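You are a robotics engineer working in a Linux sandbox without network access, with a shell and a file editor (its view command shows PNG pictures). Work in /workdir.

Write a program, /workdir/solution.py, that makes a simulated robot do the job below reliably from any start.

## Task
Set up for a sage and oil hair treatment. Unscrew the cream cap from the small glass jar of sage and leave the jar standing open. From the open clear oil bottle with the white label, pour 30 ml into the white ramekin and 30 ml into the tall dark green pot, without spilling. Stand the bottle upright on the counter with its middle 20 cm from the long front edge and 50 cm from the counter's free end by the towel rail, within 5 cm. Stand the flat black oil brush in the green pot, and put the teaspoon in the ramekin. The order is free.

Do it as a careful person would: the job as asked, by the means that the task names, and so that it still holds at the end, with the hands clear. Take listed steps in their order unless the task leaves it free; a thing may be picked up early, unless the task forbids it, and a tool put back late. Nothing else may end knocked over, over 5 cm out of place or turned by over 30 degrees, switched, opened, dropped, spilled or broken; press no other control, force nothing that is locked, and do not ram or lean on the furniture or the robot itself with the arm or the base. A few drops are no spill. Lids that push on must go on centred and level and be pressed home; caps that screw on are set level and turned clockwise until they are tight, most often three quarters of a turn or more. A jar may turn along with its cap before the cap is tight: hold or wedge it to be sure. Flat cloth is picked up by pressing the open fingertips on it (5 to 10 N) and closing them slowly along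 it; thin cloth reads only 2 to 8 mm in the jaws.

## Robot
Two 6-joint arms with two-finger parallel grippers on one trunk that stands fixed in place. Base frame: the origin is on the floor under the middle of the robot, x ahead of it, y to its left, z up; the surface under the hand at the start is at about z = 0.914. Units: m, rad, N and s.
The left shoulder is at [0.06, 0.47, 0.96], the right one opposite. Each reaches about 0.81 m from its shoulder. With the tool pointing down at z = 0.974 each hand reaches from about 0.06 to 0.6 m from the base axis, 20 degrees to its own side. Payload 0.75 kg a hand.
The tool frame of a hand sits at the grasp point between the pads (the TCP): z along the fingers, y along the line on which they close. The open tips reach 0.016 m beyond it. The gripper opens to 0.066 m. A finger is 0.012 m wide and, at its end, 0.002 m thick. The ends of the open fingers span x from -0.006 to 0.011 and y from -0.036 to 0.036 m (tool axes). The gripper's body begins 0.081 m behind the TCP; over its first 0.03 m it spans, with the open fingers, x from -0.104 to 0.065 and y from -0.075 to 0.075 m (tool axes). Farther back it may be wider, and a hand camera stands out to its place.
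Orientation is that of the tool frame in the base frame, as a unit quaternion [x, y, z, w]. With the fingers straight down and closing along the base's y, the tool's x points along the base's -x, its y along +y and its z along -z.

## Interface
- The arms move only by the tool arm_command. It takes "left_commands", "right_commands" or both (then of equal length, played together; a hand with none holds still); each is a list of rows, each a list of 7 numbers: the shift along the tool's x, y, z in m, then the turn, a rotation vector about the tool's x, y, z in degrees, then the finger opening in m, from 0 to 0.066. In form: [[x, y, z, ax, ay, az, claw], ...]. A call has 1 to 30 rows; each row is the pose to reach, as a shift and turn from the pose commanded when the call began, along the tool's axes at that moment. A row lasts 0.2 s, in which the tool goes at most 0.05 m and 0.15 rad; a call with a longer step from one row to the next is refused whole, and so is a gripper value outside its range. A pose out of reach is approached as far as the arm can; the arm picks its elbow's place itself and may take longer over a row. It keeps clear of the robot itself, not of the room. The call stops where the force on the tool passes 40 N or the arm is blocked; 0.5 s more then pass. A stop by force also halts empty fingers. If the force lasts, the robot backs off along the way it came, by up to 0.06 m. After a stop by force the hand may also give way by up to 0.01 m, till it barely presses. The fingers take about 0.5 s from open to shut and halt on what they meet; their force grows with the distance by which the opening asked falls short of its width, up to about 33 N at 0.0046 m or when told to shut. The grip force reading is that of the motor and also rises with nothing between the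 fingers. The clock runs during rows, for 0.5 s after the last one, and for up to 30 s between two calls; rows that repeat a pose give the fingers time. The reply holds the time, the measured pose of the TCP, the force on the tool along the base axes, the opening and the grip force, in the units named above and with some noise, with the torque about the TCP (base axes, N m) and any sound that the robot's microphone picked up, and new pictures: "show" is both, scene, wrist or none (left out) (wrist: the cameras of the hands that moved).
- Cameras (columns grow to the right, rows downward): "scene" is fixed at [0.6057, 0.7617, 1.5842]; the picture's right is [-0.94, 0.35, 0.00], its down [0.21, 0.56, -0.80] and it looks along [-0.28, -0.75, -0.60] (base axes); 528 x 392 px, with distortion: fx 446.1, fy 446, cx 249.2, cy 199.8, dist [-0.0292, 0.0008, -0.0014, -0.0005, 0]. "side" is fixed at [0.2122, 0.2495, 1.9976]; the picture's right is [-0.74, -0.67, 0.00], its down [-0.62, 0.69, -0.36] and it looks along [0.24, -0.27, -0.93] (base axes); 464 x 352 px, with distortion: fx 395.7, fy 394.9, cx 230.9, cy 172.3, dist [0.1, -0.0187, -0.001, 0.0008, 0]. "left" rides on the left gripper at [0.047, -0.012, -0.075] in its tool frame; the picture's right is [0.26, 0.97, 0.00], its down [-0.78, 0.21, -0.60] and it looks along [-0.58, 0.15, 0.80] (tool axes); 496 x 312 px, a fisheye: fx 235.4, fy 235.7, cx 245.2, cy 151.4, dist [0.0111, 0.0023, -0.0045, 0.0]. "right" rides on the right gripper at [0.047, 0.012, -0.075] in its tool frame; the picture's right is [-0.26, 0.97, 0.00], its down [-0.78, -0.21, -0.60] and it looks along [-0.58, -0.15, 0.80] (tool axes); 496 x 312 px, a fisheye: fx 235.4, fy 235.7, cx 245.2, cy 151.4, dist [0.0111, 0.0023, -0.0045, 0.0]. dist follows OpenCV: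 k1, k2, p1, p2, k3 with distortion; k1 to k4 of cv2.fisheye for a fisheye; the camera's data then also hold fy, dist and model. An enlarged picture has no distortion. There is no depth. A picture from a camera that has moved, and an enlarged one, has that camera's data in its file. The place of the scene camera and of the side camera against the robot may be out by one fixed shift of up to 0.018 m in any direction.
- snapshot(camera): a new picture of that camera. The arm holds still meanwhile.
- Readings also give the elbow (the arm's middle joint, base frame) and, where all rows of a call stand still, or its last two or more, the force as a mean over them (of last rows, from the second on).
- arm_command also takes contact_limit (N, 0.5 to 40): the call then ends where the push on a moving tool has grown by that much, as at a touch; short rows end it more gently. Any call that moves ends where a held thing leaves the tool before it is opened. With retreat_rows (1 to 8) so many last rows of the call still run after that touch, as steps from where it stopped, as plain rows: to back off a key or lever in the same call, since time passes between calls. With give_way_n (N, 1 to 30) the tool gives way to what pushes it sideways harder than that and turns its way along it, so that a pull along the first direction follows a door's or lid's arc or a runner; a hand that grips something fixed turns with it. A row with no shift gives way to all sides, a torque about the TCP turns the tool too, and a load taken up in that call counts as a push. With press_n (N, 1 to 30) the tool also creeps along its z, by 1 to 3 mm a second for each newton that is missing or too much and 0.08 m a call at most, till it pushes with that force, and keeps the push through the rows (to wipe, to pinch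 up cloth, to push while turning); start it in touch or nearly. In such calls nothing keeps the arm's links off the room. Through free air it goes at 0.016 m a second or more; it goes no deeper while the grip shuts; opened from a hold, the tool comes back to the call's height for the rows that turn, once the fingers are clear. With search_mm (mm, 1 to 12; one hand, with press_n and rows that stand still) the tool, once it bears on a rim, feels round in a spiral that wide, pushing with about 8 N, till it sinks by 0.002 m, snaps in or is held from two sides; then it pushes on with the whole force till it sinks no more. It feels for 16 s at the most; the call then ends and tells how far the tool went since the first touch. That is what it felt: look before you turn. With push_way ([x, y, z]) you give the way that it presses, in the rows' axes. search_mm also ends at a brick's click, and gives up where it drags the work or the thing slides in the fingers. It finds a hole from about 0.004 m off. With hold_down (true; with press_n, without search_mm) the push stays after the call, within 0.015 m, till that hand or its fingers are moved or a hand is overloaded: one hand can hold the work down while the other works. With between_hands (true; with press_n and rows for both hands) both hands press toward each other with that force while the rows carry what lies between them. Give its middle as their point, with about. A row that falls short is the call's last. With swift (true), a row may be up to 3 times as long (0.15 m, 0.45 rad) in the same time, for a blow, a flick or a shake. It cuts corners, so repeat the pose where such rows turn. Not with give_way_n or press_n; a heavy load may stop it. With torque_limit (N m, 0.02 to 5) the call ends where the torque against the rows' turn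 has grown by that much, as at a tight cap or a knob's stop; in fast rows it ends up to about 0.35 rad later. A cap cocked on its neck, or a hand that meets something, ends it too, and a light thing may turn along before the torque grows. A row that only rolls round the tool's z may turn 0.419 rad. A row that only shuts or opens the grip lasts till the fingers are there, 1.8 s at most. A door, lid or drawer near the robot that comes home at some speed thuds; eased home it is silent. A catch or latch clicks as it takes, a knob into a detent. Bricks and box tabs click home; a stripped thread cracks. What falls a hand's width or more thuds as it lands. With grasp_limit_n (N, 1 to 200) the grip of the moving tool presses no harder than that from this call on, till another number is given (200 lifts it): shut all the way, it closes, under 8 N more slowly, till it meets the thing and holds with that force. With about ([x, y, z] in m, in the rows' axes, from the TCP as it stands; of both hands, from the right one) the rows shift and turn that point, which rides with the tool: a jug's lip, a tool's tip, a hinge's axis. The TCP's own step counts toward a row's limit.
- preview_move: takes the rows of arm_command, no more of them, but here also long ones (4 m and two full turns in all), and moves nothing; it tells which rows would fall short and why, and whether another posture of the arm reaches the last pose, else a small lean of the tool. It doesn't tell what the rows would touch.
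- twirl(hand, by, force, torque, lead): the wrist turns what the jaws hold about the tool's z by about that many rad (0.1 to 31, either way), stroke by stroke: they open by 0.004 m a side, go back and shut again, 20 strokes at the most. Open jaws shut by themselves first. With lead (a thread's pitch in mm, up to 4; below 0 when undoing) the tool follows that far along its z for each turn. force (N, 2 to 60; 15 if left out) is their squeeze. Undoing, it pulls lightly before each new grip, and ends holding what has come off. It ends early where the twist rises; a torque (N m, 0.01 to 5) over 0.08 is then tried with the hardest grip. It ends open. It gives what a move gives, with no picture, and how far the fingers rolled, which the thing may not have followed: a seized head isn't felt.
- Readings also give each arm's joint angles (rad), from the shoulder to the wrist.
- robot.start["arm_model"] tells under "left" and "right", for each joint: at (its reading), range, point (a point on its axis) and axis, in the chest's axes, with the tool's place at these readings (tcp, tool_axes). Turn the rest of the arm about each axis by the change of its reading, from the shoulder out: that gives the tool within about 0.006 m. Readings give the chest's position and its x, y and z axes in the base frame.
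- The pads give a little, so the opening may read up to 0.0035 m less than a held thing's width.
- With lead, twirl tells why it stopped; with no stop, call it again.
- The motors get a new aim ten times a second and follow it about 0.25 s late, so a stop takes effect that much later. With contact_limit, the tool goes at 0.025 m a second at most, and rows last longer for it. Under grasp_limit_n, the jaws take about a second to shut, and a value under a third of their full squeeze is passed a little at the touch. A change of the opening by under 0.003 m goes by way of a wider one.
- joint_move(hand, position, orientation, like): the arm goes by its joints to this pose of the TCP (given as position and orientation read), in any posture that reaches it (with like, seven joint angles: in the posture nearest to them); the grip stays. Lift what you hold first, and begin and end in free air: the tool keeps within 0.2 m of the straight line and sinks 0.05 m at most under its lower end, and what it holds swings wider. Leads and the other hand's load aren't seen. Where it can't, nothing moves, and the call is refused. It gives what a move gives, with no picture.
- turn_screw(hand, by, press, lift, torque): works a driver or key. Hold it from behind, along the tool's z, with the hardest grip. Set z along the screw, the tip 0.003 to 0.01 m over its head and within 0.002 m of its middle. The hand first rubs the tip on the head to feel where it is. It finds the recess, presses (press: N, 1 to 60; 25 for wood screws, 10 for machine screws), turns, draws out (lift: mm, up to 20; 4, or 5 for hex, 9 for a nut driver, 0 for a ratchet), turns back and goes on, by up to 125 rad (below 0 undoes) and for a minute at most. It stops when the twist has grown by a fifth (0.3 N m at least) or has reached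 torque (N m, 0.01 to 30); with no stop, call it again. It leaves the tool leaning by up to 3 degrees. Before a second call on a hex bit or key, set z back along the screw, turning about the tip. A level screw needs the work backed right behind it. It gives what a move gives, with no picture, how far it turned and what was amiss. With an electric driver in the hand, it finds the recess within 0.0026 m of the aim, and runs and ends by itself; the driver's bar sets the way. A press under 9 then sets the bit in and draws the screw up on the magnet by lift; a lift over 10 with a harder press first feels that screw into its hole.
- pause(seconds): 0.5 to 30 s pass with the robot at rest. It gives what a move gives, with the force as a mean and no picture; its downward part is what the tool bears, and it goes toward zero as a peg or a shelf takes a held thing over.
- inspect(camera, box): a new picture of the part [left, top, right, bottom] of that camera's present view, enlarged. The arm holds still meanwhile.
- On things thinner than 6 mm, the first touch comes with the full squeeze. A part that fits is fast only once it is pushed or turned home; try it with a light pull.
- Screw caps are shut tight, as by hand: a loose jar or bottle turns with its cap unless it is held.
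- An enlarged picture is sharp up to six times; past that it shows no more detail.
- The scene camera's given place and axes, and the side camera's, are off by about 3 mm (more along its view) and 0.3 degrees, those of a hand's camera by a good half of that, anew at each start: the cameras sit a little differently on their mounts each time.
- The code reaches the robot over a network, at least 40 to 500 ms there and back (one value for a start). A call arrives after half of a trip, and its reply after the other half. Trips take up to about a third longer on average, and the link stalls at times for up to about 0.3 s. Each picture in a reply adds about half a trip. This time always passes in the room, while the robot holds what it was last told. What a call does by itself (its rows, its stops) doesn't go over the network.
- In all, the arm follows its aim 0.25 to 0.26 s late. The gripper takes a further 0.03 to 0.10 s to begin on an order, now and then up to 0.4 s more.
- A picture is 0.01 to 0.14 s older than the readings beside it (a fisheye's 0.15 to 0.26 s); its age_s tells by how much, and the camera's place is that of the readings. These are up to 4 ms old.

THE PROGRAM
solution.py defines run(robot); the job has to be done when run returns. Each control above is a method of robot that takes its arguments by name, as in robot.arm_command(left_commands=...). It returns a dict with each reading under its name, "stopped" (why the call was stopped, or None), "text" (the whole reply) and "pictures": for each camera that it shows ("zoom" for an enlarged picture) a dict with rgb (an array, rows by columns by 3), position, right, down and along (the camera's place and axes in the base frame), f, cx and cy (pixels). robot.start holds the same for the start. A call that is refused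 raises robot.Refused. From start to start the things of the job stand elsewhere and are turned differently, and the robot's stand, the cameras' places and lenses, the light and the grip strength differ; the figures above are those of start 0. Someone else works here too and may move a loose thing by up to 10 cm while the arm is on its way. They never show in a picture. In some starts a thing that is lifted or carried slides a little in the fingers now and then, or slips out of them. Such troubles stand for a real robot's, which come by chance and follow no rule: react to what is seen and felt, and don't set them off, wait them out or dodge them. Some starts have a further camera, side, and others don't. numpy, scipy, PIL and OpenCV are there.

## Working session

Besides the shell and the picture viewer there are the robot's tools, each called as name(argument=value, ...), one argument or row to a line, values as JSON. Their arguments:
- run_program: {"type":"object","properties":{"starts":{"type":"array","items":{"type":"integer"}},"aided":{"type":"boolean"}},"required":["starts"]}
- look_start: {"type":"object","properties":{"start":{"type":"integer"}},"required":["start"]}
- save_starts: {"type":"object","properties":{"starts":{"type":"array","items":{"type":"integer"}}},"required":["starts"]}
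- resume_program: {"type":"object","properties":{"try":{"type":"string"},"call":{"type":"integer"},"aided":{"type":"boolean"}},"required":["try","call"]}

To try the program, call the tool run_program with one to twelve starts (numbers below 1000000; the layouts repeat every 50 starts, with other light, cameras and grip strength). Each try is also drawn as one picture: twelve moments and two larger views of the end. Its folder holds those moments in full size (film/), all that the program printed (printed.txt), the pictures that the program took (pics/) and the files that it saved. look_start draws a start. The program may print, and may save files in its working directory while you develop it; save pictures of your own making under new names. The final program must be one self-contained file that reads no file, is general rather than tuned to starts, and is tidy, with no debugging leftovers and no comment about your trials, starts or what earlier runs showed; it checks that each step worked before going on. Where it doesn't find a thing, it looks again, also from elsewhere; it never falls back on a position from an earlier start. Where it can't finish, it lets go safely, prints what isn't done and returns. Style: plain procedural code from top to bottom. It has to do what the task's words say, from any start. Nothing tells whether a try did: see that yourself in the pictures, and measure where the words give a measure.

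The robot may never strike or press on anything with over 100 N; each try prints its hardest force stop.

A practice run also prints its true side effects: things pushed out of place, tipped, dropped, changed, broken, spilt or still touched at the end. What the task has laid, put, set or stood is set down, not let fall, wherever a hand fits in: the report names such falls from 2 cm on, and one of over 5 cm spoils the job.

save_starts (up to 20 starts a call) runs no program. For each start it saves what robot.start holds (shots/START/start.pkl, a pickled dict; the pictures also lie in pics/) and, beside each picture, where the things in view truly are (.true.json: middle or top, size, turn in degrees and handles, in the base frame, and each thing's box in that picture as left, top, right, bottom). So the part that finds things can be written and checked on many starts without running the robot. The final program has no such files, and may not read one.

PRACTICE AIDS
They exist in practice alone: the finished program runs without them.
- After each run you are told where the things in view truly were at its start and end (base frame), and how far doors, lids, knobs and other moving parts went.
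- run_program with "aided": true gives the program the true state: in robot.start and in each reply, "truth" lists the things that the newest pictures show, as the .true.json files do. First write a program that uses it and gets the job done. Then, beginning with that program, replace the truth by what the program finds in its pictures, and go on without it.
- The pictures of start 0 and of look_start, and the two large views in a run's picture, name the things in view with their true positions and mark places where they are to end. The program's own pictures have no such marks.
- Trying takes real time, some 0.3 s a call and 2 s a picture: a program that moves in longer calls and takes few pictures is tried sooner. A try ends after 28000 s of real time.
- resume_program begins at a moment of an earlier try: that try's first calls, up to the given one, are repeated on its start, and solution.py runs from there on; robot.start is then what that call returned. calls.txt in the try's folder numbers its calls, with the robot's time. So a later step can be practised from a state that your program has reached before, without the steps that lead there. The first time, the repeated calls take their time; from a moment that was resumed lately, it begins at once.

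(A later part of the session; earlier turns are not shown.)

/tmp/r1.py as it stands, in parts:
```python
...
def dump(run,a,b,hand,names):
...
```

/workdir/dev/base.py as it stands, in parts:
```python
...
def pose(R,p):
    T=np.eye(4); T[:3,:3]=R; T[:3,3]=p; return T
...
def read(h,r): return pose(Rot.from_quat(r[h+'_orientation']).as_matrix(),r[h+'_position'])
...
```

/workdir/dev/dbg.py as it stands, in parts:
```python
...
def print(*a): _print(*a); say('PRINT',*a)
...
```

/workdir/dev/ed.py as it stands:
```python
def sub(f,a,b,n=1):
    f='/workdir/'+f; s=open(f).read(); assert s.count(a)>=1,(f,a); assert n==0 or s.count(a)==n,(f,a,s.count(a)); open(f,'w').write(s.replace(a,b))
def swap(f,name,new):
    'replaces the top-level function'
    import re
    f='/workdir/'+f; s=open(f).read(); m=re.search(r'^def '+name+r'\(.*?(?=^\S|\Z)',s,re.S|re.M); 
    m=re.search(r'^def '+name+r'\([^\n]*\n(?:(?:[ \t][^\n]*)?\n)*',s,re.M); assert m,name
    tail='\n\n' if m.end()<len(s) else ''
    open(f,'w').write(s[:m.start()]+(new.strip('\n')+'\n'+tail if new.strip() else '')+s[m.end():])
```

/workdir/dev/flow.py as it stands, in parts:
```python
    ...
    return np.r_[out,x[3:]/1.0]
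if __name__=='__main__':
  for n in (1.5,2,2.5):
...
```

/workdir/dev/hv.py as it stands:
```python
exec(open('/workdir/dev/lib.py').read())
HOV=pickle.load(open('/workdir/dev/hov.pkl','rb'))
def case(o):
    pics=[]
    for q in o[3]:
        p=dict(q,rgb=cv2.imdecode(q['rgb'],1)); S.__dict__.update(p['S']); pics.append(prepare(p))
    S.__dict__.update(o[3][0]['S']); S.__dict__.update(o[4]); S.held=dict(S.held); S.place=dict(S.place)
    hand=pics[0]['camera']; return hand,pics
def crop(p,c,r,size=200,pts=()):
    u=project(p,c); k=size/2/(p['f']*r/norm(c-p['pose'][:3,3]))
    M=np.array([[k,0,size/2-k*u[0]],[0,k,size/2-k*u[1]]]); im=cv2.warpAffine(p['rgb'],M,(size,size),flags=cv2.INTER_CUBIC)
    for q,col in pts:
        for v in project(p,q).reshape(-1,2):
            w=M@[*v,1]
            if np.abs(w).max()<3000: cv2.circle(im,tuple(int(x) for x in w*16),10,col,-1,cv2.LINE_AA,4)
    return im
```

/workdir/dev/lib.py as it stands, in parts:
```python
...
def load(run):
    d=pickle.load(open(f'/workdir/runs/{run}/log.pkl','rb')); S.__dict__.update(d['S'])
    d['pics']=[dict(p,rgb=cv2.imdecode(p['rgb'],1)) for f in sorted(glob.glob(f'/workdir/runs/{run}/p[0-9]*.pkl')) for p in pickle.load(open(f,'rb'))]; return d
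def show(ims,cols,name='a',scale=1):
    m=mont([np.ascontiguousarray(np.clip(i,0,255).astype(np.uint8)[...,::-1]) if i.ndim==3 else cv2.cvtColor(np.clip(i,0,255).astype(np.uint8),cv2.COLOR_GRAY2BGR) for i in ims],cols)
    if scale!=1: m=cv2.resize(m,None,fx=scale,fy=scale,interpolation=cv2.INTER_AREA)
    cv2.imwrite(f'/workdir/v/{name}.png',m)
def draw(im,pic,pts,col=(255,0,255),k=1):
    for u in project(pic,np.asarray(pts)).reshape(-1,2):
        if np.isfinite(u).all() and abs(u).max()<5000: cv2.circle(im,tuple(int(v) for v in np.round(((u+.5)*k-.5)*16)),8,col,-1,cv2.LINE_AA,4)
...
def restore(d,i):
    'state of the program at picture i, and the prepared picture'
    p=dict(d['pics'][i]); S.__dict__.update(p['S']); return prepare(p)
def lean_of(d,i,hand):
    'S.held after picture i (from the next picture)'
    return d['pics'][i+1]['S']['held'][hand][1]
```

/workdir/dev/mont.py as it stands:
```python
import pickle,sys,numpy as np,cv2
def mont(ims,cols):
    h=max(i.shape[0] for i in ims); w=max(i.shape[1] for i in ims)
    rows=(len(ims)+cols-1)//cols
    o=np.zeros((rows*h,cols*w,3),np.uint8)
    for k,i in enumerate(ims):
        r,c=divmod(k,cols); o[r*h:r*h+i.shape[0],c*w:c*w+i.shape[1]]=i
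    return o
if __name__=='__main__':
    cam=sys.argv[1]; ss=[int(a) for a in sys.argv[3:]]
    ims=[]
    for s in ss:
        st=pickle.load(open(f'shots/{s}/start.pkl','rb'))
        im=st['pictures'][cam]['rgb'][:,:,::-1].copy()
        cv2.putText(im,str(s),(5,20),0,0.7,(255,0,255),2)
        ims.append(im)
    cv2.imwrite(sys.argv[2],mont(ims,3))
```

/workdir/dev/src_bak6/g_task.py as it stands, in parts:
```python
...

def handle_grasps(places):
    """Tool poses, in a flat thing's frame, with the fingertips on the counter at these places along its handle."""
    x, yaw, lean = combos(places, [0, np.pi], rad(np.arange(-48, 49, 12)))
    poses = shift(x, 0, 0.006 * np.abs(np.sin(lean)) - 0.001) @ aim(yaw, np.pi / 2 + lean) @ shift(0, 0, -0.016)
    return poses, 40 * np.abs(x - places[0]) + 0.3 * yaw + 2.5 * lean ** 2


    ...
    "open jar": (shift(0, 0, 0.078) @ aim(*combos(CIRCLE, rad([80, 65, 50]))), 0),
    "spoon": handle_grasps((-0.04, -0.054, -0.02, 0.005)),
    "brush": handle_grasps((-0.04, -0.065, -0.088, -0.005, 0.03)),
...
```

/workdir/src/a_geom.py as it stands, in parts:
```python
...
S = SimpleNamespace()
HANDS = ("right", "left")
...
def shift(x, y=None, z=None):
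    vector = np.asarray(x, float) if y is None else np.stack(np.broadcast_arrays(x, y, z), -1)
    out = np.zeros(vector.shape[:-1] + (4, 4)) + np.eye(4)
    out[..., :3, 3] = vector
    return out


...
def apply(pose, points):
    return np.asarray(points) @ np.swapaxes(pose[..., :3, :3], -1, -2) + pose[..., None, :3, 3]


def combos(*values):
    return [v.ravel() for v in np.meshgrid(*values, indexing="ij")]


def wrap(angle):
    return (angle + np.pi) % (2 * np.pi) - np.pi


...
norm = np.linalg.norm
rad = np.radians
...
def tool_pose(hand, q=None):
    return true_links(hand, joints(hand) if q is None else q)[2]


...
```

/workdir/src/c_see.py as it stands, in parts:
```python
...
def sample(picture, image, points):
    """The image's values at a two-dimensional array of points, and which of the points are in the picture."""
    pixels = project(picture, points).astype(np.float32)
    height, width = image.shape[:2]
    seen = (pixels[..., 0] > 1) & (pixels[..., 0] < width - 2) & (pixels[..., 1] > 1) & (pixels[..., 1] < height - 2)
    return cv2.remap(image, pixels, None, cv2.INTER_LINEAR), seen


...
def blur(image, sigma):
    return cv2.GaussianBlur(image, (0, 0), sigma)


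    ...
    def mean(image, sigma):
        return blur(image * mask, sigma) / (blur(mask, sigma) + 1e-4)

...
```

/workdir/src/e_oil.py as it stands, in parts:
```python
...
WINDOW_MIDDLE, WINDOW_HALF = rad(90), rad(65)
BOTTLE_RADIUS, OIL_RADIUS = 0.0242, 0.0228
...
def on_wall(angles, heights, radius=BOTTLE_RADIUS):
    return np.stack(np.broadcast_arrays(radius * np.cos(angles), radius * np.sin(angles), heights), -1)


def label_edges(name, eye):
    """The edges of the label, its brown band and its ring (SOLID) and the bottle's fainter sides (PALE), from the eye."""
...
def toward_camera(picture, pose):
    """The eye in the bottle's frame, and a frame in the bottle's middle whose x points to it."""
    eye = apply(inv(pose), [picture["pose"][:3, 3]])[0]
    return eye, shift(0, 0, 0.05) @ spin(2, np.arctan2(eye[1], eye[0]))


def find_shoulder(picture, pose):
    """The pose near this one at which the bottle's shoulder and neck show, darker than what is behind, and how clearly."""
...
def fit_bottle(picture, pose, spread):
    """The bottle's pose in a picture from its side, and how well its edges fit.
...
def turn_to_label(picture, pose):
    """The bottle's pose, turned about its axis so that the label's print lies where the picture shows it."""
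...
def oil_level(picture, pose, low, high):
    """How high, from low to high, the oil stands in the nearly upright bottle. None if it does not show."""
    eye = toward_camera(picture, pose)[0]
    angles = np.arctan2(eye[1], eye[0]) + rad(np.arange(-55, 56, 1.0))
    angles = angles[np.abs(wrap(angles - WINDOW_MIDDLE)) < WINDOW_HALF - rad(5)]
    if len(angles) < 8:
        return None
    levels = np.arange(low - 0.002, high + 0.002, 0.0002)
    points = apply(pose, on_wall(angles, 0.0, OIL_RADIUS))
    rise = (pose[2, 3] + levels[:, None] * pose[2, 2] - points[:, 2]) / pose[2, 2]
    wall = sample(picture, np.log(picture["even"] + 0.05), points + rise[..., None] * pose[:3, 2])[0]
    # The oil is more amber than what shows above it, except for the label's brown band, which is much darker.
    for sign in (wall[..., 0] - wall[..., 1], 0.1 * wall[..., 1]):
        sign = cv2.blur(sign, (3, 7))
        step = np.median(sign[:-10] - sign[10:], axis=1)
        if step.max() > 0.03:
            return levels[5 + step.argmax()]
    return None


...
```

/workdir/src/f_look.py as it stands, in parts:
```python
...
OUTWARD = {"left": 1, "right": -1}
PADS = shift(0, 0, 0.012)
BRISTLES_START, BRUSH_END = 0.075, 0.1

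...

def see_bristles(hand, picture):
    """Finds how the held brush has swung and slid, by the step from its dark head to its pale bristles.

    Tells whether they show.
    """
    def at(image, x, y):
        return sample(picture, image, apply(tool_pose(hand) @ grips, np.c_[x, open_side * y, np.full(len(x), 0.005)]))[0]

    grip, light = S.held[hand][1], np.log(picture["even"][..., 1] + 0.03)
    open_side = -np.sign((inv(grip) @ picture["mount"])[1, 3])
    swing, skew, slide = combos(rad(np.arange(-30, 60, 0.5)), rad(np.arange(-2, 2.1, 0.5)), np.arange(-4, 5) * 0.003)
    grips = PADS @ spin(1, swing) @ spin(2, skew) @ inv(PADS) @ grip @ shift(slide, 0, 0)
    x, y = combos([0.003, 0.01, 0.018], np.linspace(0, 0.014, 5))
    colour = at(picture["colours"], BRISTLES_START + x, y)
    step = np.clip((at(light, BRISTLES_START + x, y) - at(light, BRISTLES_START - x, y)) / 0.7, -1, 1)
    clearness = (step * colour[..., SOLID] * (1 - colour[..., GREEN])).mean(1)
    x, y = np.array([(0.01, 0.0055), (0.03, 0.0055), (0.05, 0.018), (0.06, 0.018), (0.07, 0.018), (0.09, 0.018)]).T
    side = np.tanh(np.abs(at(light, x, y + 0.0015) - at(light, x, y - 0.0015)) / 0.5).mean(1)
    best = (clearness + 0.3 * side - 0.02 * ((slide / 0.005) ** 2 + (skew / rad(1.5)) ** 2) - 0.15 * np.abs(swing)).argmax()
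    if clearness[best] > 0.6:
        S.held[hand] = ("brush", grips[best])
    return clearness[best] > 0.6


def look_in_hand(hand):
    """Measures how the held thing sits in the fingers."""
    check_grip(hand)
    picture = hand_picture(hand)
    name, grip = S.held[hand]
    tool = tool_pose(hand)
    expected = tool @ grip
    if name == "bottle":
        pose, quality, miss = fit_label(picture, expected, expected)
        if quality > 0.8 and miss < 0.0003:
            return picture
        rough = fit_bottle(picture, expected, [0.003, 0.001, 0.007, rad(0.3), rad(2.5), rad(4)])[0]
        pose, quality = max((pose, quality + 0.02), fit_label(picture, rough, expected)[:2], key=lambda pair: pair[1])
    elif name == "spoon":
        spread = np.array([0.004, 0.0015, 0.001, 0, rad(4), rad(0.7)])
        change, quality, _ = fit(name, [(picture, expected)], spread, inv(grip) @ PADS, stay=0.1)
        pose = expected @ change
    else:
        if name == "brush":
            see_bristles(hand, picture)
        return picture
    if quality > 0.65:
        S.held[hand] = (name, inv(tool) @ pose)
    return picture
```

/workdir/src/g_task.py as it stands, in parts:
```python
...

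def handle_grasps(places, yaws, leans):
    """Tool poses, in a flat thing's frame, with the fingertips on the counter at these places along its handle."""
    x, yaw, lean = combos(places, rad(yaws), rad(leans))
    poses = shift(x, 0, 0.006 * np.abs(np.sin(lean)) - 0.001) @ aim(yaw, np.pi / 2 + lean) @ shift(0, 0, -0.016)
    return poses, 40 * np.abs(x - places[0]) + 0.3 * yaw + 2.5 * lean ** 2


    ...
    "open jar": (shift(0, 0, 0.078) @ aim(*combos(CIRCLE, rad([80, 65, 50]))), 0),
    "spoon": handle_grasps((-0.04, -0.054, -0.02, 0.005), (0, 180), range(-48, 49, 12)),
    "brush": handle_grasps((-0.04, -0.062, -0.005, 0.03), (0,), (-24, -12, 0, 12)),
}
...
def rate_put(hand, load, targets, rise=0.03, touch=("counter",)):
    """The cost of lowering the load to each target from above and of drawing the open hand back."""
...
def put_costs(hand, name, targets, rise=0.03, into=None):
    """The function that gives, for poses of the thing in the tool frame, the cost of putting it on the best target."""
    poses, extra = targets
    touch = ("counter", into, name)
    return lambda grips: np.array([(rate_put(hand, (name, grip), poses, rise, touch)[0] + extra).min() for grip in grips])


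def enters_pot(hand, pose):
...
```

```bash
cd /workdir && python3 - <<'EOF'
exec(open('/workdir/dev/ed.py').read())
sub('src/g_task.py','''def handle_grasps(places, yaws, leans):
    """Tool poses, in a flat thing's frame, with the fingertips on the counter at these places along its handle."""
    x, yaw, lean = combos(places, rad(yaws), rad(leans))
''','''def handle_grasps(places):
    """Tool poses, in a flat thing's frame, with the fingertips on the counter at these places along its handle."""
    x, yaw, lean = combos(places, [0, np.pi], rad(np.arange(-48, 49, 12)))
''')
sub('src/g_task.py','''handle_grasps((-0.04, -0.054, -0.02, 0.005), (0, 180), range(-48, 49, 12))''','handle_grasps((-0.04, -0.054, -0.02, 0.005))')
sub('src/g_task.py','''handle_grasps((-0.04, -0.062, -0.005, 0.03), (0,), (-24, -12, 0, 12))''','handle_grasps((-0.04, -0.06, -0.085, -0.005, 0.03))')
sub('src/f_look.py','def see_bristles(hand, picture):','''def sight_cost(grips):
    """How badly the hand's camera sees the bristles, for poses of the brush in the tool frame."""
    ray = apply(grips, [(BRUSH_END, 0, 0.005)])[..., 0, :] - HAND_CAMERA
    return np.interp(np.degrees(np.arctan2(-ray[..., 0], ray[..., 2])), [0, 46, 50, 56, 72, 75, 80], [30, 12, 3, 0, 0, 12, 30])


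def see_bristles(hand, picture):''')
sub('src/f_look.py','PADS = shift(0, 0, 0.012)\n','PADS, HAND_CAMERA = shift(0, 0, 0.012), np.array([0.047, 0, -0.075])\n')
sub('src/f_look.py','''        if name == "brush":
            see_bristles''','''        if name == "brush" and sight_cost(grip) < 20:
            see_bristles''')
sub('src/g_task.py','''    touch = ("counter", into, name)
    return lambda grips: np.array([(rate_put(hand, (name, grip), poses, rise, touch)[0] + extra).min() for grip in grips])
''','''    touch = ("counter", into, name)
    return lambda grips: (np.array([(rate_put(hand, (name, grip), poses, rise, touch)[0] + extra).min() for grip in grips])
                          + (name == "brush") * sight_cost(grips))
''')
EOF
(ONLY=brush python3 dev/plan.py 0 49 > v/o1.txt 2>&1 &  ONLY=brush python3 dev/plan.py 100 149 > v/o2.txt 2>&1; wait); cat v/o1.txt v/o2.txt | grep -vE "^[0-9]+ [0-9]+s [0-9]+c (\[[^]]*\]\] )?Lg_brush:[0-2].[0-9] Lstow:0.[0-9] All done" | cut -c1-220
```

```text
5 57s 13c Lg_brush:1.4 Lset_aside:0.4 Lg_brush:0.1 Lstow:0.0 All done. 
6 34s 12c Lg_brush:4.1 Lstow:0.0 All done. 
16 51s 15c Lg_brush:3.4 Lset_aside:0.4 Lg_brush:0.1 Lstow:0.0 All done. 
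21 49s 12c Lg_brush:0.4 Lset_aside:0.3 Lg_brush:0.2 Lstow:0.0 All done. 
26 52s 15c Lg_brush:1.4 Lset_aside:0.8 Lg_brush:0.5 Lstow:0.0 All done. 
32 58s 10c Lg_brush:1.9 Lset_aside:0.5 Lg_brush:0.2 Lstow:0.0 All done. 
33 36s 9c Lg_brush:3.1 Lstow:0.2 All done. 
40 55s 13c Lg_brush:2.0 Lset_aside:0.5 Lg_brush:0.2 Lstow:0.0 All done. 
41 38s 9c Lg_brush:3.6 Lstow:0.0 All done. 
101 38s 11c [bottle [ 1. 55.]] Lg_brush:3.6 Lstow:0.2 All done. 
105 57s 14c [spoon [ 23. -49.]] Lg_brush:1.7 Lset_aside:0.4 Lg_brush:0.1 Lstow:0.0 All done. 
106 34s 11c [spoon [-27. -70.]] Lg_brush:3.9 Lstow:0.0 All done. 
107 41s 9c [bottle [ 45. -17.]] Lg_brush:3.5 Lstow:0.2 All done. 
116 53s 15c [spoon [ -2. -53.]] Lg_brush:4.9 Lset_aside:0.4 Lg_brush:0.1 Lstow:0.0 All done. 
121 33s 8c [bottle [ 21. -77.]] Lg_brush:4.0 Lstow:0.2 All done. 
126 53s 15c [spoon [ 41. -36.]] Lg_brush:2.1 Lset_aside:0.6 Lg_brush:0.3 Lstow:0.0 All done. 
128 54s 16c [brush [89. 23.]] Lg_brush:1.8 Lset_aside:0.3 Lg_brush:0.1 Lstow:0.0 All done. 
132 58s 11c [bottle [41. 81.]] Lg_brush:1.9 Lset_aside:0.5 Lg_brush:0.2 Lstow:0.0 All done. 
133 37s 10c [spoon [ 9. 61.]] Lg_brush:3.0 Lstow:0.2 All done. 
140 62s 15c [pot [-60.  43.]] Lg_brush:0.9 Lset_aside:0.3 Lg_brush:0.2 Lstow:0.0 All done. 
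141 38s 10c [bottle [-55.  -1.]] Lg_brush:3.9 Lstow:0.0 All done. 
```

```bash
cd /workdir && cat dev/lv4.py; grep -nE "LEVEL|POURED|PRINT" runs/015_start24/trace.txt | cut -c1-170 | head -30;  cat > /tmp/a.py <<'EOF'
exec(open('/workdir/dev/hv.py').read())
ims=[]
for run,i,lo,hi in (('015_start24',50,.0529,.0645),('015_start28',37,.0549,.0662)):
    d=load(run); p=restore(d,i); hand=p['camera']; pose=tool_pose(hand)@lean_of(d,i,hand)
    ims.append(crop(p,apply(pose,[[0,0,.06]])[0],.045,420))
    eye=toward_camera(p,pose)[0]
    angles=np.arctan2(eye[1],eye[0])+rad(np.arange(-55,56,.5)); ok=np.abs(wrap(angles-WINDOW_MIDDLE))<WINDOW_HALF-rad(5)
    levels=np.arange(.045,.075,.0001); pts=apply(pose,on_wall(angles,0.,OIL_RADIUS)); rise=(pose[2,3]+levels[:,None]*pose[2,2]-pts[:,2])/pose[2,2]
    w=sample(p,p['even'],pts+rise[...,None]*pose[:3,2])[0]
    im=cv2.resize(np.clip(w[::-1]*255*1.3,0,255).astype(np.uint8),(420,420)); ims.append(im)
    L=np.log(w[:,ok]+.05); print(run,ok.sum())
    for k in range(80,230,10): print('%.4f'%levels[k],np.median(L[k-3:k+4],axis=(0,1)).round(2),'r-g %.3f g-b %.3f'%(np.median(L[k-3:k+4,:,0]-L[k-3:k+4,:,1]),np.median(L[k-3:k+4,:,1]-L[k-3:k+4,:,2])))
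show(ims,4,scale=.85)
EOF
python3 /tmp/a.py
```

```text
exec(open('/workdir/dev/lib.py').read())
ims=[]
for run in sys.argv[1:]:
    d=load(run); row=[]
    for p in d['pics']:
        i=p['i']
        if p['camera'] in HANDS and p['why'][0]=='look_in_hand' and p['why'][2] in('pour_some','pour') and i+1<len(d['pics']):
            p=restore(d,i); h=p['camera']; nxt=d['pics'][i+1]['S']
            if h not in nxt['held']: continue
            pose=tool_pose(h)@nxt['held'][h][1]; oil=nxt['oil'] or 120
            eye=toward_camera(p,pose)[0]; A=np.arctan2(eye[1],eye[0])+rad(np.arange(-65,65,1.)); lev=BOTTLE_FLOOR+oil/ML_PER_METRE
            Z=lev+np.arange(.014,-.014,-.0002)
            im=sample(p,p['rgb'].astype(np.float32),apply(pose,on_wall(A[None],Z[:,None],OIL_RADIUS)))[0]; im=np.ascontiguousarray((im*170/np.percentile(im,80)).clip(0,255).astype(np.uint8))
            im[70,:12]=im[70,-12:]=(0,255,255); cv2.putText(im,f"{oil:.1f} w{np.degrees(window_angle(nxt['held'][h][1])):.0f}",(2,12),0,.4,(0,0,255)); row.append(im)
    ims+=(row+[np.zeros_like(row[0])]*10)[:10]
show(ims,10)
89:[102 p41 t169] LEVEL 0.0784 0.0632 0.0938 window 69.2
99:[109 p44 t182] LEVEL 0.0688 0.0582 0.075 window 69
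101:[109 p44 t182] POURED ramekin want 18.6 got 15.6 sum 15.6 left 104.2 e -0.22 miss 2.3
107:[116 p47 t195] LEVEL 0.0633 0.0549 0.0697 window 69
109:[116 p47 t195] POURED ramekin want 8.9 got 9.0 sum 24.6 left 95.2 e -0.22 miss 2.0
115:[123 p50 t206] LEVEL None 0.0529 0.0645 window 69
116:[123 p50 t206] PRINT While trying to pour 30 ml into the ramekin: the oil's level does not show.
146:[167 p66 t271] LEVEL 0.0615 0.0419 0.067 window 68.5
153:[174 p69 t282] LEVEL 0.0588 0.0536 0.0627 window 68.5
155:[174 p69 t282] POURED ramekin want 2.4 got 4.4 sum 32.0 left 87.8 e 0.00 miss 1.7
165:[183 p75 t290] LEVEL 0.0587 0.0551 0.0624 window 68.5
174:[190 p78 t303] LEVEL 0.0464 0.0388 0.0555 window 68.5
176:[190 p78 t303] POURED pot want 18.6 got 20.1 sum 20.1 left 67.6 e 0.10 miss 0.9
184:[197 p81 t316] LEVEL 0.042 0.0352 0.0476 window 68.5
186:[197 p81 t316] POURED pot want 6.1 got 7.1 sum 27.2 left 60.5 e 0.20 miss 1.3
194:[204 p84 t329] LEVEL 0.0411 0.0339 0.0433 window 68.5
196:[204 p84 t329] POURED pot want 2.8 got 1.5 sum 28.7 left 59.0 e -0.02 miss 1.5
339:[467 p170 t678] PRINT All done.
015_start24 111
0.0530 [-0.12 -0.3  -1.01] r-g 0.176 g-b 0.703
0.0540 [-0.11 -0.29 -1.01] r-g 0.168 g-b 0.711
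0.0550 [-0.12 -0.27 -0.99] r-g 0.154 g-b 0.716
0.0560 [-0.11 -0.25 -0.96] r-g 0.142 g-b 0.713
0.0570 [-0.1  -0.24 -0.92] r-g 0.133 g-b 0.681
0.0580 [-0.08 -0.2  -0.81] r-g 0.124 g-b 0.606
0.0590 [-0.06 -0.18 -0.71] r-g 0.119 g-b 0.526
0.0600 [-0.19 -0.26 -0.76] r-g 0.065 g-b 0.520
0.0610 [-0.22 -0.27 -0.78] r-g 0.034 g-b 0.515
0.0620 [-0.14 -0.13 -0.68] r-g -0.004 g-b 0.519
0.0630 [-0.09 -0.09 -0.63] r-g -0.007 g-b 0.546
0.0640 [-0.09 -0.07 -0.62] r-g -0.015 g-b 0.551
0.0650 [-0.09 -0.07 -0.63] r-g -0.016 g-b 0.555
0.0660 [-0.1  -0.08 -0.64] r-g -0.017 g-b 0.556
0.0670 [-0.1  -0.08 -0.65] r-g -0.020 g-b 0.559
015_start28 117
0.0530 [-0.27 -0.43 -1.17] r-g 0.147 g-b 0.716
0.0540 [-0.26 -0.4  -1.13] r-g 0.141 g-b 0.750
0.0550 [-0.24 -0.37 -1.13] r-g 0.135 g-b 0.762
0.0560 [-0.24 -0.36 -1.07] r-g 0.124 g-b 0.722
0.0570 [-0.22 -0.33 -0.98] r-g 0.110 g-b 0.650
0.0580 [-0.22 -0.34 -0.89] r-g 0.112 g-b 0.544
0.0590 [-0.34 -0.39 -0.93] r-g 0.053 g-b 0.530
0.0600 [-0.14 -0.15 -0.64] r-g 0.022 g-b 0.489
0.0610 [ 0.09  0.11 -0.34] r-g -0.025 g-b 0.467
0.0620 [ 0.11  0.14 -0.32] r-g -0.028 g-b 0.458
0.0630 [ 0.11  0.14 -0.34] r-g -0.028 g-b 0.464
0.0640 [ 0.11  0.14 -0.33] r-g -0.032 g-b 0.467
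0.0650 [ 0.11  0.14 -0.33] r-g -0.032 g-b 0.465
0.0660 [ 0.11  0.14 -0.33] r-g -0.030 g-b 0.464
0.0670 [ 0.11  0.14 -0.33] r-g -0.031 g-b 0.467
```

View /workdir/v/a.png

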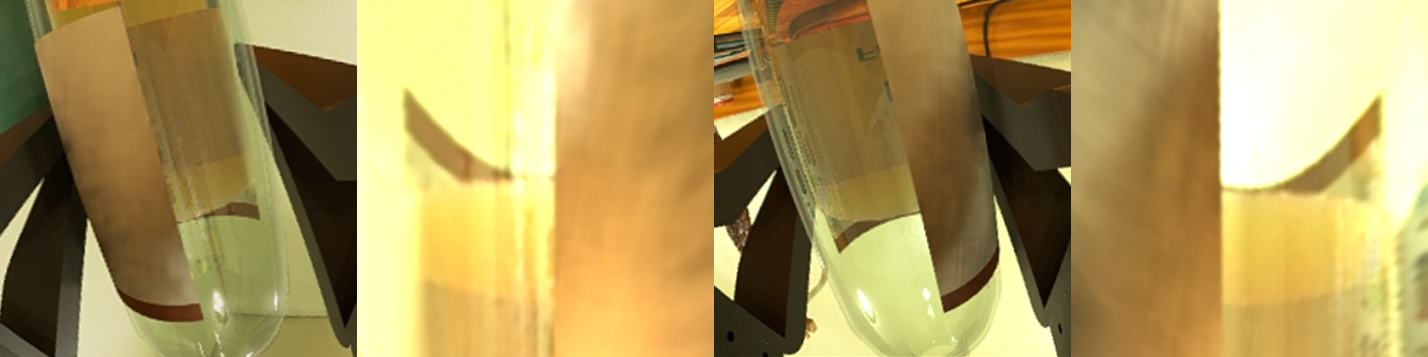

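```bash
cd /workdir && cat > dev/mklev.py <<'EOF'
exec(open('/workdir/dev/lib.py').read())
import re
out=[]
for run in sorted(os.listdir('/workdir/runs')):
    if run[:3]<'012' or not os.path.exists(f'/workdir/runs/{run}/log.pkl'): continue
    d=load(run)
    for l in open(f'/workdir/runs/{run}/trace.txt'):
        m=re.match(r'\[\d+ p(\d+) t\d+\] LEVEL (\S+) (\S+) (\S+) window (\S+)',l)
        if not m: continue
        i=int(m[1]); p=restore(d,i); h=p['camera']
        if h not in HANDS or i+1>=len(d['pics']) or h not in d['pics'][i+1]['S']['held']: continue
        pose=tool_pose(h)@lean_of(d,i,h)
        out.append(dict(run=run,i=i,old=eval(m[2]),low=float(m[3]),high=float(m[4]),win=float(m[5]),pose=pose,p={k:(v.astype(np.float16) if k=='even' else v) for k,v in p.items() if k in('even','pose','f','fy','cx','cy','dist','model')}))
pickle.dump(out,open('/workdir/dev/lev.pkl','wb')); print(len(out))
EOF
python3 dev/mklev.py; cat > /tmp/a.py <<'EOF'
exec(open('/workdir/dev/lib.py').read())
LV=pickle.load(open('/workdir/dev/lev.pkl','rb'))
def strip(c,lo,hi,da=1.):
    picture=dict(c['p'],even=c['p']['even'].astype(np.float32)); pose=c['pose']
    eye = toward_camera(picture, pose)[0]
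    angles = np.arctan2(eye[1], eye[0]) + rad(np.arange(-55, 56, da))
    angles = angles[np.abs(wrap(angles - WINDOW_MIDDLE)) < WINDOW_HALF - rad(5)]
    levels = np.arange(lo - 0.002, hi + 0.002, 0.0002)
    points = apply(pose, on_wall(angles, 0.0, OIL_RADIUS))
    rise = (pose[2, 3] + levels[:, None] * pose[2, 2] - points[:, 2]) / pose[2, 2]
    return levels,sample(picture, np.log(picture["even"] + 0.05), points + rise[..., None] * pose[:3, 2])[0]
def old(levels,wall):
    sign=cv2.blur(wall[...,0]-wall[...,1],(3,7)); step=np.median(sign[:-10]-sign[10:],axis=1); return levels[5+step.argmax()],step.max()
def new(levels,wall,w=3):
    s=cv2.blur(np.dstack([3*(wall[...,0]-wall[...,1]),wall[...,1]]),(3,3)); step=np.tanh(norm(s[:-2*w]-s[2*w:],axis=-1)/.12).mean(1); step=np.convolve(step,[1/3]*3,'same')
    b=step.argmax(); return levels[w+b],step.max(),step[np.abs(np.arange(len(step))-b)>8].max()
if __name__=='__main__':
  D=[];ims=[]
  for c in LV:
    L,W=strip(c,c['low'],c['high']); o=old(L,W); n=new(L,W); D.append([(n[0]-o[0])*1e3,o[1],n[1],n[2]])
    if abs(D[-1][0])>.5 or o[1]<.06:
        print(c['run'],c['i'],c['old'],'%.4f %.3f | %.4f %.2f %.2f'%(*o,*n),'below' if c['p']['pose'][2,3]<c['pose'][2,3]+o[0] else 'above')
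        L,W=strip(c,o[0]-.007,o[0]+.007); im=np.exp(W)-.05; im=cv2.resize(np.clip(im[::-1]*200/np.percentile(im,85),0,255).astype(np.uint8),(140,270))
        im[135,:14]=(0,0,255); im[int(135-(n[0]-o[0])/.0002*3)%270,-14:]=(255,0,255); cv2.putText(im,c['run'][1:3]+'_'+c['run'][9:]+' %d'%c['i'],(2,12),0,.4,(0,0,255)); ims.append(im)
  D=np.array(D); print(len(D),np.percentile(D,[1,10,50,90,99],axis=0).round(2)); show(ims,10)
EOF
python3 /tmp/a.py
```

```text
150
012_start26 28 None 0.0705 0.012 | 0.0821 1.00 0.47 below
012_start26 30 None 0.0679 0.009 | 0.0677 0.36 0.31 below
012_start26 32 None 0.0702 0.014 | 0.0704 0.53 0.50 below
012_start26 36 None 0.0723 0.011 | 0.0729 0.45 0.43 below
012_start26 38 None 0.0570 0.021 | 0.0566 0.57 0.50 below
012_start26 40 0.0448 0.0448 0.121 | 0.0436 0.77 0.65 below
012_start39 38 0.0649 0.0647 0.065 | 0.0657 0.90 0.57 below
012_start39 40 0.0625 0.0625 0.056 | 0.0637 0.88 0.52 below
012_start39 42 0.0595 0.0595 0.040 | 0.0607 0.93 0.57 below
012_start39 47 0.059 0.0592 0.045 | 0.0606 0.94 0.81 below
012_start48 38 0.0868 0.0868 0.252 | 0.0810 0.74 0.72 below
012_start48 41 None 0.0653 0.011 | 0.0823 0.72 0.55 below
012_start48 44 None 0.0620 0.023 | 0.0620 0.54 0.42 below
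012_start48 47 None 0.0614 0.026 | 0.0612 0.55 0.44 below
012_start48 53 None 0.0660 0.020 | 0.0670 0.55 0.37 below
012_start48 56 0.0564 0.0564 0.044 | 0.0560 0.57 0.36 below
012_start48 59 None 0.0505 0.029 | 0.0507 0.56 0.27 below
012_start5 50 0.0589 0.0589 0.084 | 0.0595 0.98 0.67 below
012_start7 33 None 0.0653 0.009 | 0.0823 1.00 0.63 below
012_start7 35 None 0.0649 0.009 | 0.0723 0.21 0.21 below
012_start7 37 None 0.0643 0.006 | 0.0673 0.19 0.19 below
012_start7 47 None 0.0665 0.017 | 0.0673 0.40 0.39 below
012_start7 49 None 0.0636 0.014 | 0.0656 0.39 0.34 below
012_start7 51 None 0.0446 0.015 | 0.0442 0.51 0.44 below
012_start7 53 None 0.0446 0.022 | 0.0446 0.53 0.38 below
014_start33 87 0.0843 0.0841 0.033 | 0.0815 1.00 0.64 below
014_start33 89 None 0.0734 0.019 | 0.0818 1.00 0.65 below
014_start39 39 0.0782 0.0782 0.097 | 0.0788 0.90 0.38 below
014_start39 41 0.0672 0.0672 0.102 | 0.0678 0.98 0.55 below
014_start43 68 0.0395 0.0395 0.109 | 0.0403 0.90 0.83 below
015_start24 47 0.0633 0.0633 0.111 | 0.0627 0.76 0.38 below
015_start24 50 None 0.0553 0.022 | 0.0595 0.73 0.60 below
015_start25 31 0.0782 0.0782 0.101 | 0.0790 0.97 0.60 below
015_start25 34 0.0675 0.0675 0.110 | 0.0681 0.99 0.63 below
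015_start27 27 0.0788 0.0788 0.087 | 0.0794 0.95 0.49 below
015_start28 33 0.0786 0.0786 0.097 | 0.0794 0.92 0.63 below
015_start28 37 None 0.0579 0.025 | 0.0583 0.79 0.69 below
015_start28 57 0.0609 0.0609 0.090 | 0.0603 0.99 0.60 below
015_start33 33 0.0788 0.0788 0.068 | 0.0794 0.95 0.45 below
015_start33 43 0.06 0.0600 0.047 | 0.0598 0.96 0.79 below
015_start33 48 0.0599 0.0599 0.039 | 0.0591 0.89 0.77 below
015_start33 50 0.0438 0.0438 0.049 | 0.0428 0.88 0.60 below
015_start39 39 0.0782 0.0782 0.091 | 0.0788 0.93 0.44 below
150 [[-1.91  0.01  0.28  0.24]
 [-0.2   0.02  0.64  0.38]
 [ 0.    0.09  0.95  0.58]
 [ 0.8   0.12  0.99  0.8 ]
 [14.35  0.38  1.    1.  ]]
```

View /workdir/v/a.png

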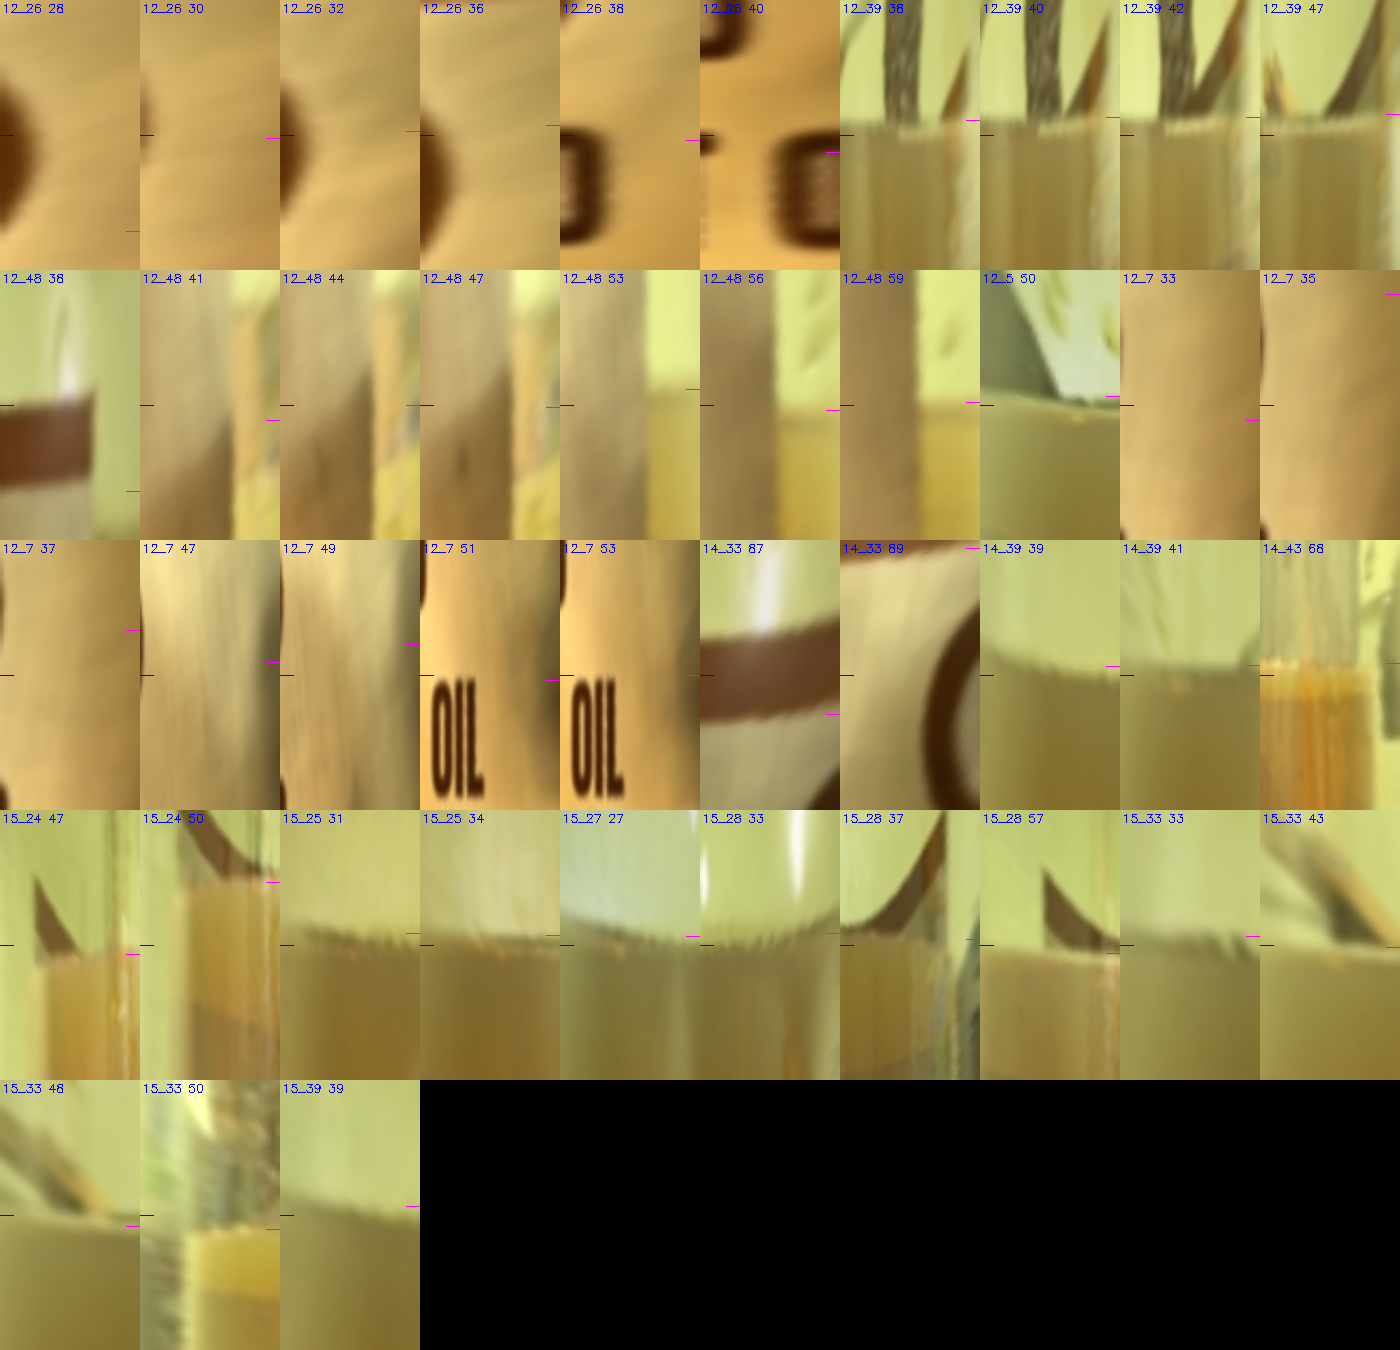

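```bash
cd /workdir && python3 - <<'EOF'
exec(open('/workdir/dev/ed.py').read())
sub('src/e_oil.py','''    # The oil is more amber than what shows above it, except for the label's brown band, which is much darker.
    for sign in (wall[..., 0] - wall[..., 1], 0.1 * wall[..., 1]):
        sign = cv2.blur(sign, (3, 7))
        step = np.median(sign[:-10] - sign[10:], axis=1)
        if step.max() > 0.03:
            return levels[5 + step.argmax()]
    return None
''','''    # The oil is more amber than what shows above it; where something brown lies behind, any straight edge will do.
    amber = cv2.blur(wall[..., 0] - wall[..., 1], (3, 7))
    step = np.median(amber[:-10] - amber[10:], axis=1)
    if step.max() > 0.03:
        return levels[5 + step.argmax()]
    colour = cv2.blur(np.dstack([3 * (wall[..., 0] - wall[..., 1]), wall[..., 1]]), (3, 3))
    step = np.tanh(norm(colour[:-6] - colour[6:], axis=-1) / 0.12).mean(1)
    return levels[3 + step.argmax()] if step.max() > 0.65 else None
''')
EOF
grep -n -B12 -A6 "no longer" runs/015_start27/trace.txt | grep -v "  reg " | cut -c1-190
```

```text
192-[168 p57 t327] look_at bottle right d[2.3, 1.5, 0.0] r[0.0, 0.0, 3.1] true[4, 2, 0] yaw-1 tilt0/0
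193-[168 p57 t327] reach right [[29, 25, 95, 76, 67, -112], [37, 28, 88, 78, 61, -107]]
194-[173 p58 t333]    fit bottle [58] 0.774 1 d[-0.0, -4.8, 0.0] r[0.0, 0.0, 4.8]
195-[173 p58 t333]    fit bottle [58] 0.742 1 d[0.2, 0.5, 0.2] r[0.0, 0.0, -1.1]
196-[173 p58 t333]    fit bottle [58] 0.781 1 d[-0.0, 1.0, 0.4] r[0.0, 0.0, -0.3]
197-[173 p58 t333]    fit bottle [58] 0.783 1 d[-0.0, -0.1, 0.0] r[0.0, 0.0, 0.4]
198-[174 p59 t333]    fit bottle [59] 0.832 0.86 d[-1.8, -0.6, 0.0] r[0.0, 0.0, 0.0]
199-[174 p59 t333] check_place bottle d[-1.8, -0.6, 0.0] r[0.0, 0.0, 0.0] true[2, 1, 0] yaw-1 tilt0/0
200-[174 p59 t333]    fit bottle [58] 0.764 1 d[0.3, -4.3, -0.0] r[0.0, 0.0, 5.9]
201-[174 p59 t333]    fit bottle [58] 0.744 1 d[-0.2, -0.2, 0.1] r[0.0, 0.0, -0.6]
202-[174 p59 t333]    fit bottle [58] 0.762 1 d[0.1, -0.5, -0.2] r[0.0, 0.0, 9.6]
203-[174 p59 t333]    fit bottle [58] 0.699 1 d[-0.0, -0.0, 0.0] r[0.0, 0.0, 1.0]
204:[174 p59 t333] PRINT While trying to stand the bottle at its place: the bottle is no longer where it was.
205-[175 p59 t336] fingers right 0.066 0.0662 z 0.0617 F [0.  0.4 5.3]
206-[179 p61 t344]    fit bottle [60, 61] 0.643 1 d[10.4, -13.1, 0.0] r[0.0, 0.0, 0.0]
207-[179 p61 t344]    fit bottle [60, 61] 0.771 1 d[-0.3, -0.2, 0.0] r[0.0, 0.0, 0.0]
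208-[179 p61 t344]    fit bottle [60, 61] 0.432 1 d[14.2, -19.5, 0.0] r[0.0, 0.0, 0.0]
209-[179 p61 t344] SEARCH bottle true[4, -1, 0] yaw-4 tilt0/0
210-[183 p63 t352]    fit bottle [63] 0.942 1 d[-1.0, 0.5, 2.7] r[0.0, 0.0, 0.6]
```

```bash
cd /workdir && grep -h "fit bottle" runs/01[345]*/trace.txt | wc -l; cat > /tmp/a.py <<'EOF'
exec(open('/workdir/dev/hv.py').read())
d=load('015_start27'); ims=[]
for i in (57,58,63,64):
    p=restore(d,i); S.place=dict(S.place)
    if p['camera'] not in HANDS: continue
    pose0=S.place['bottle']; pose,sh=find_shoulder(p,pose0); out=[]
    for _ in range(2):
        pose,q=fit_bottle(p,turn_to_label(p,pose),[0.004, 0.001, 0.002, 0, 0, rad(5)]); out.append(q)
    print(i,sh,out,(pose-pose0)[:3,3])
    im=cv2.resize(p['rgb'],None,fx=1.5,fy=1.5); draw(im,p,apply(pose,label_edges('bottle',toward_camera(p,pose)[0])[0]),k=1.5); ims.append(im)
show(ims,2)
EOF
python3 /tmp/a.py
```

```text
690
57 0.8506631556510925 [np.float64(0.9480896592140198), np.float64(0.9481854438781738)] [0.0023 0.0015 0.0032]
58 0.8869597911834717 [np.float64(0.7417095303535461), np.float64(0.7825711965560913)] [ 0.0002 -0.0033  0.0007]
63 0.7830408082962036 [np.float64(0.9420873522758484), np.float64(0.9431005716323851)] [-0.0008  0.0052  0.0027]
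64 0.9259714484214783 [np.float64(0.7835862636566162), np.float64(0.7852566242218018)] [ 0.0012 -0.0063 -0.0002]
```

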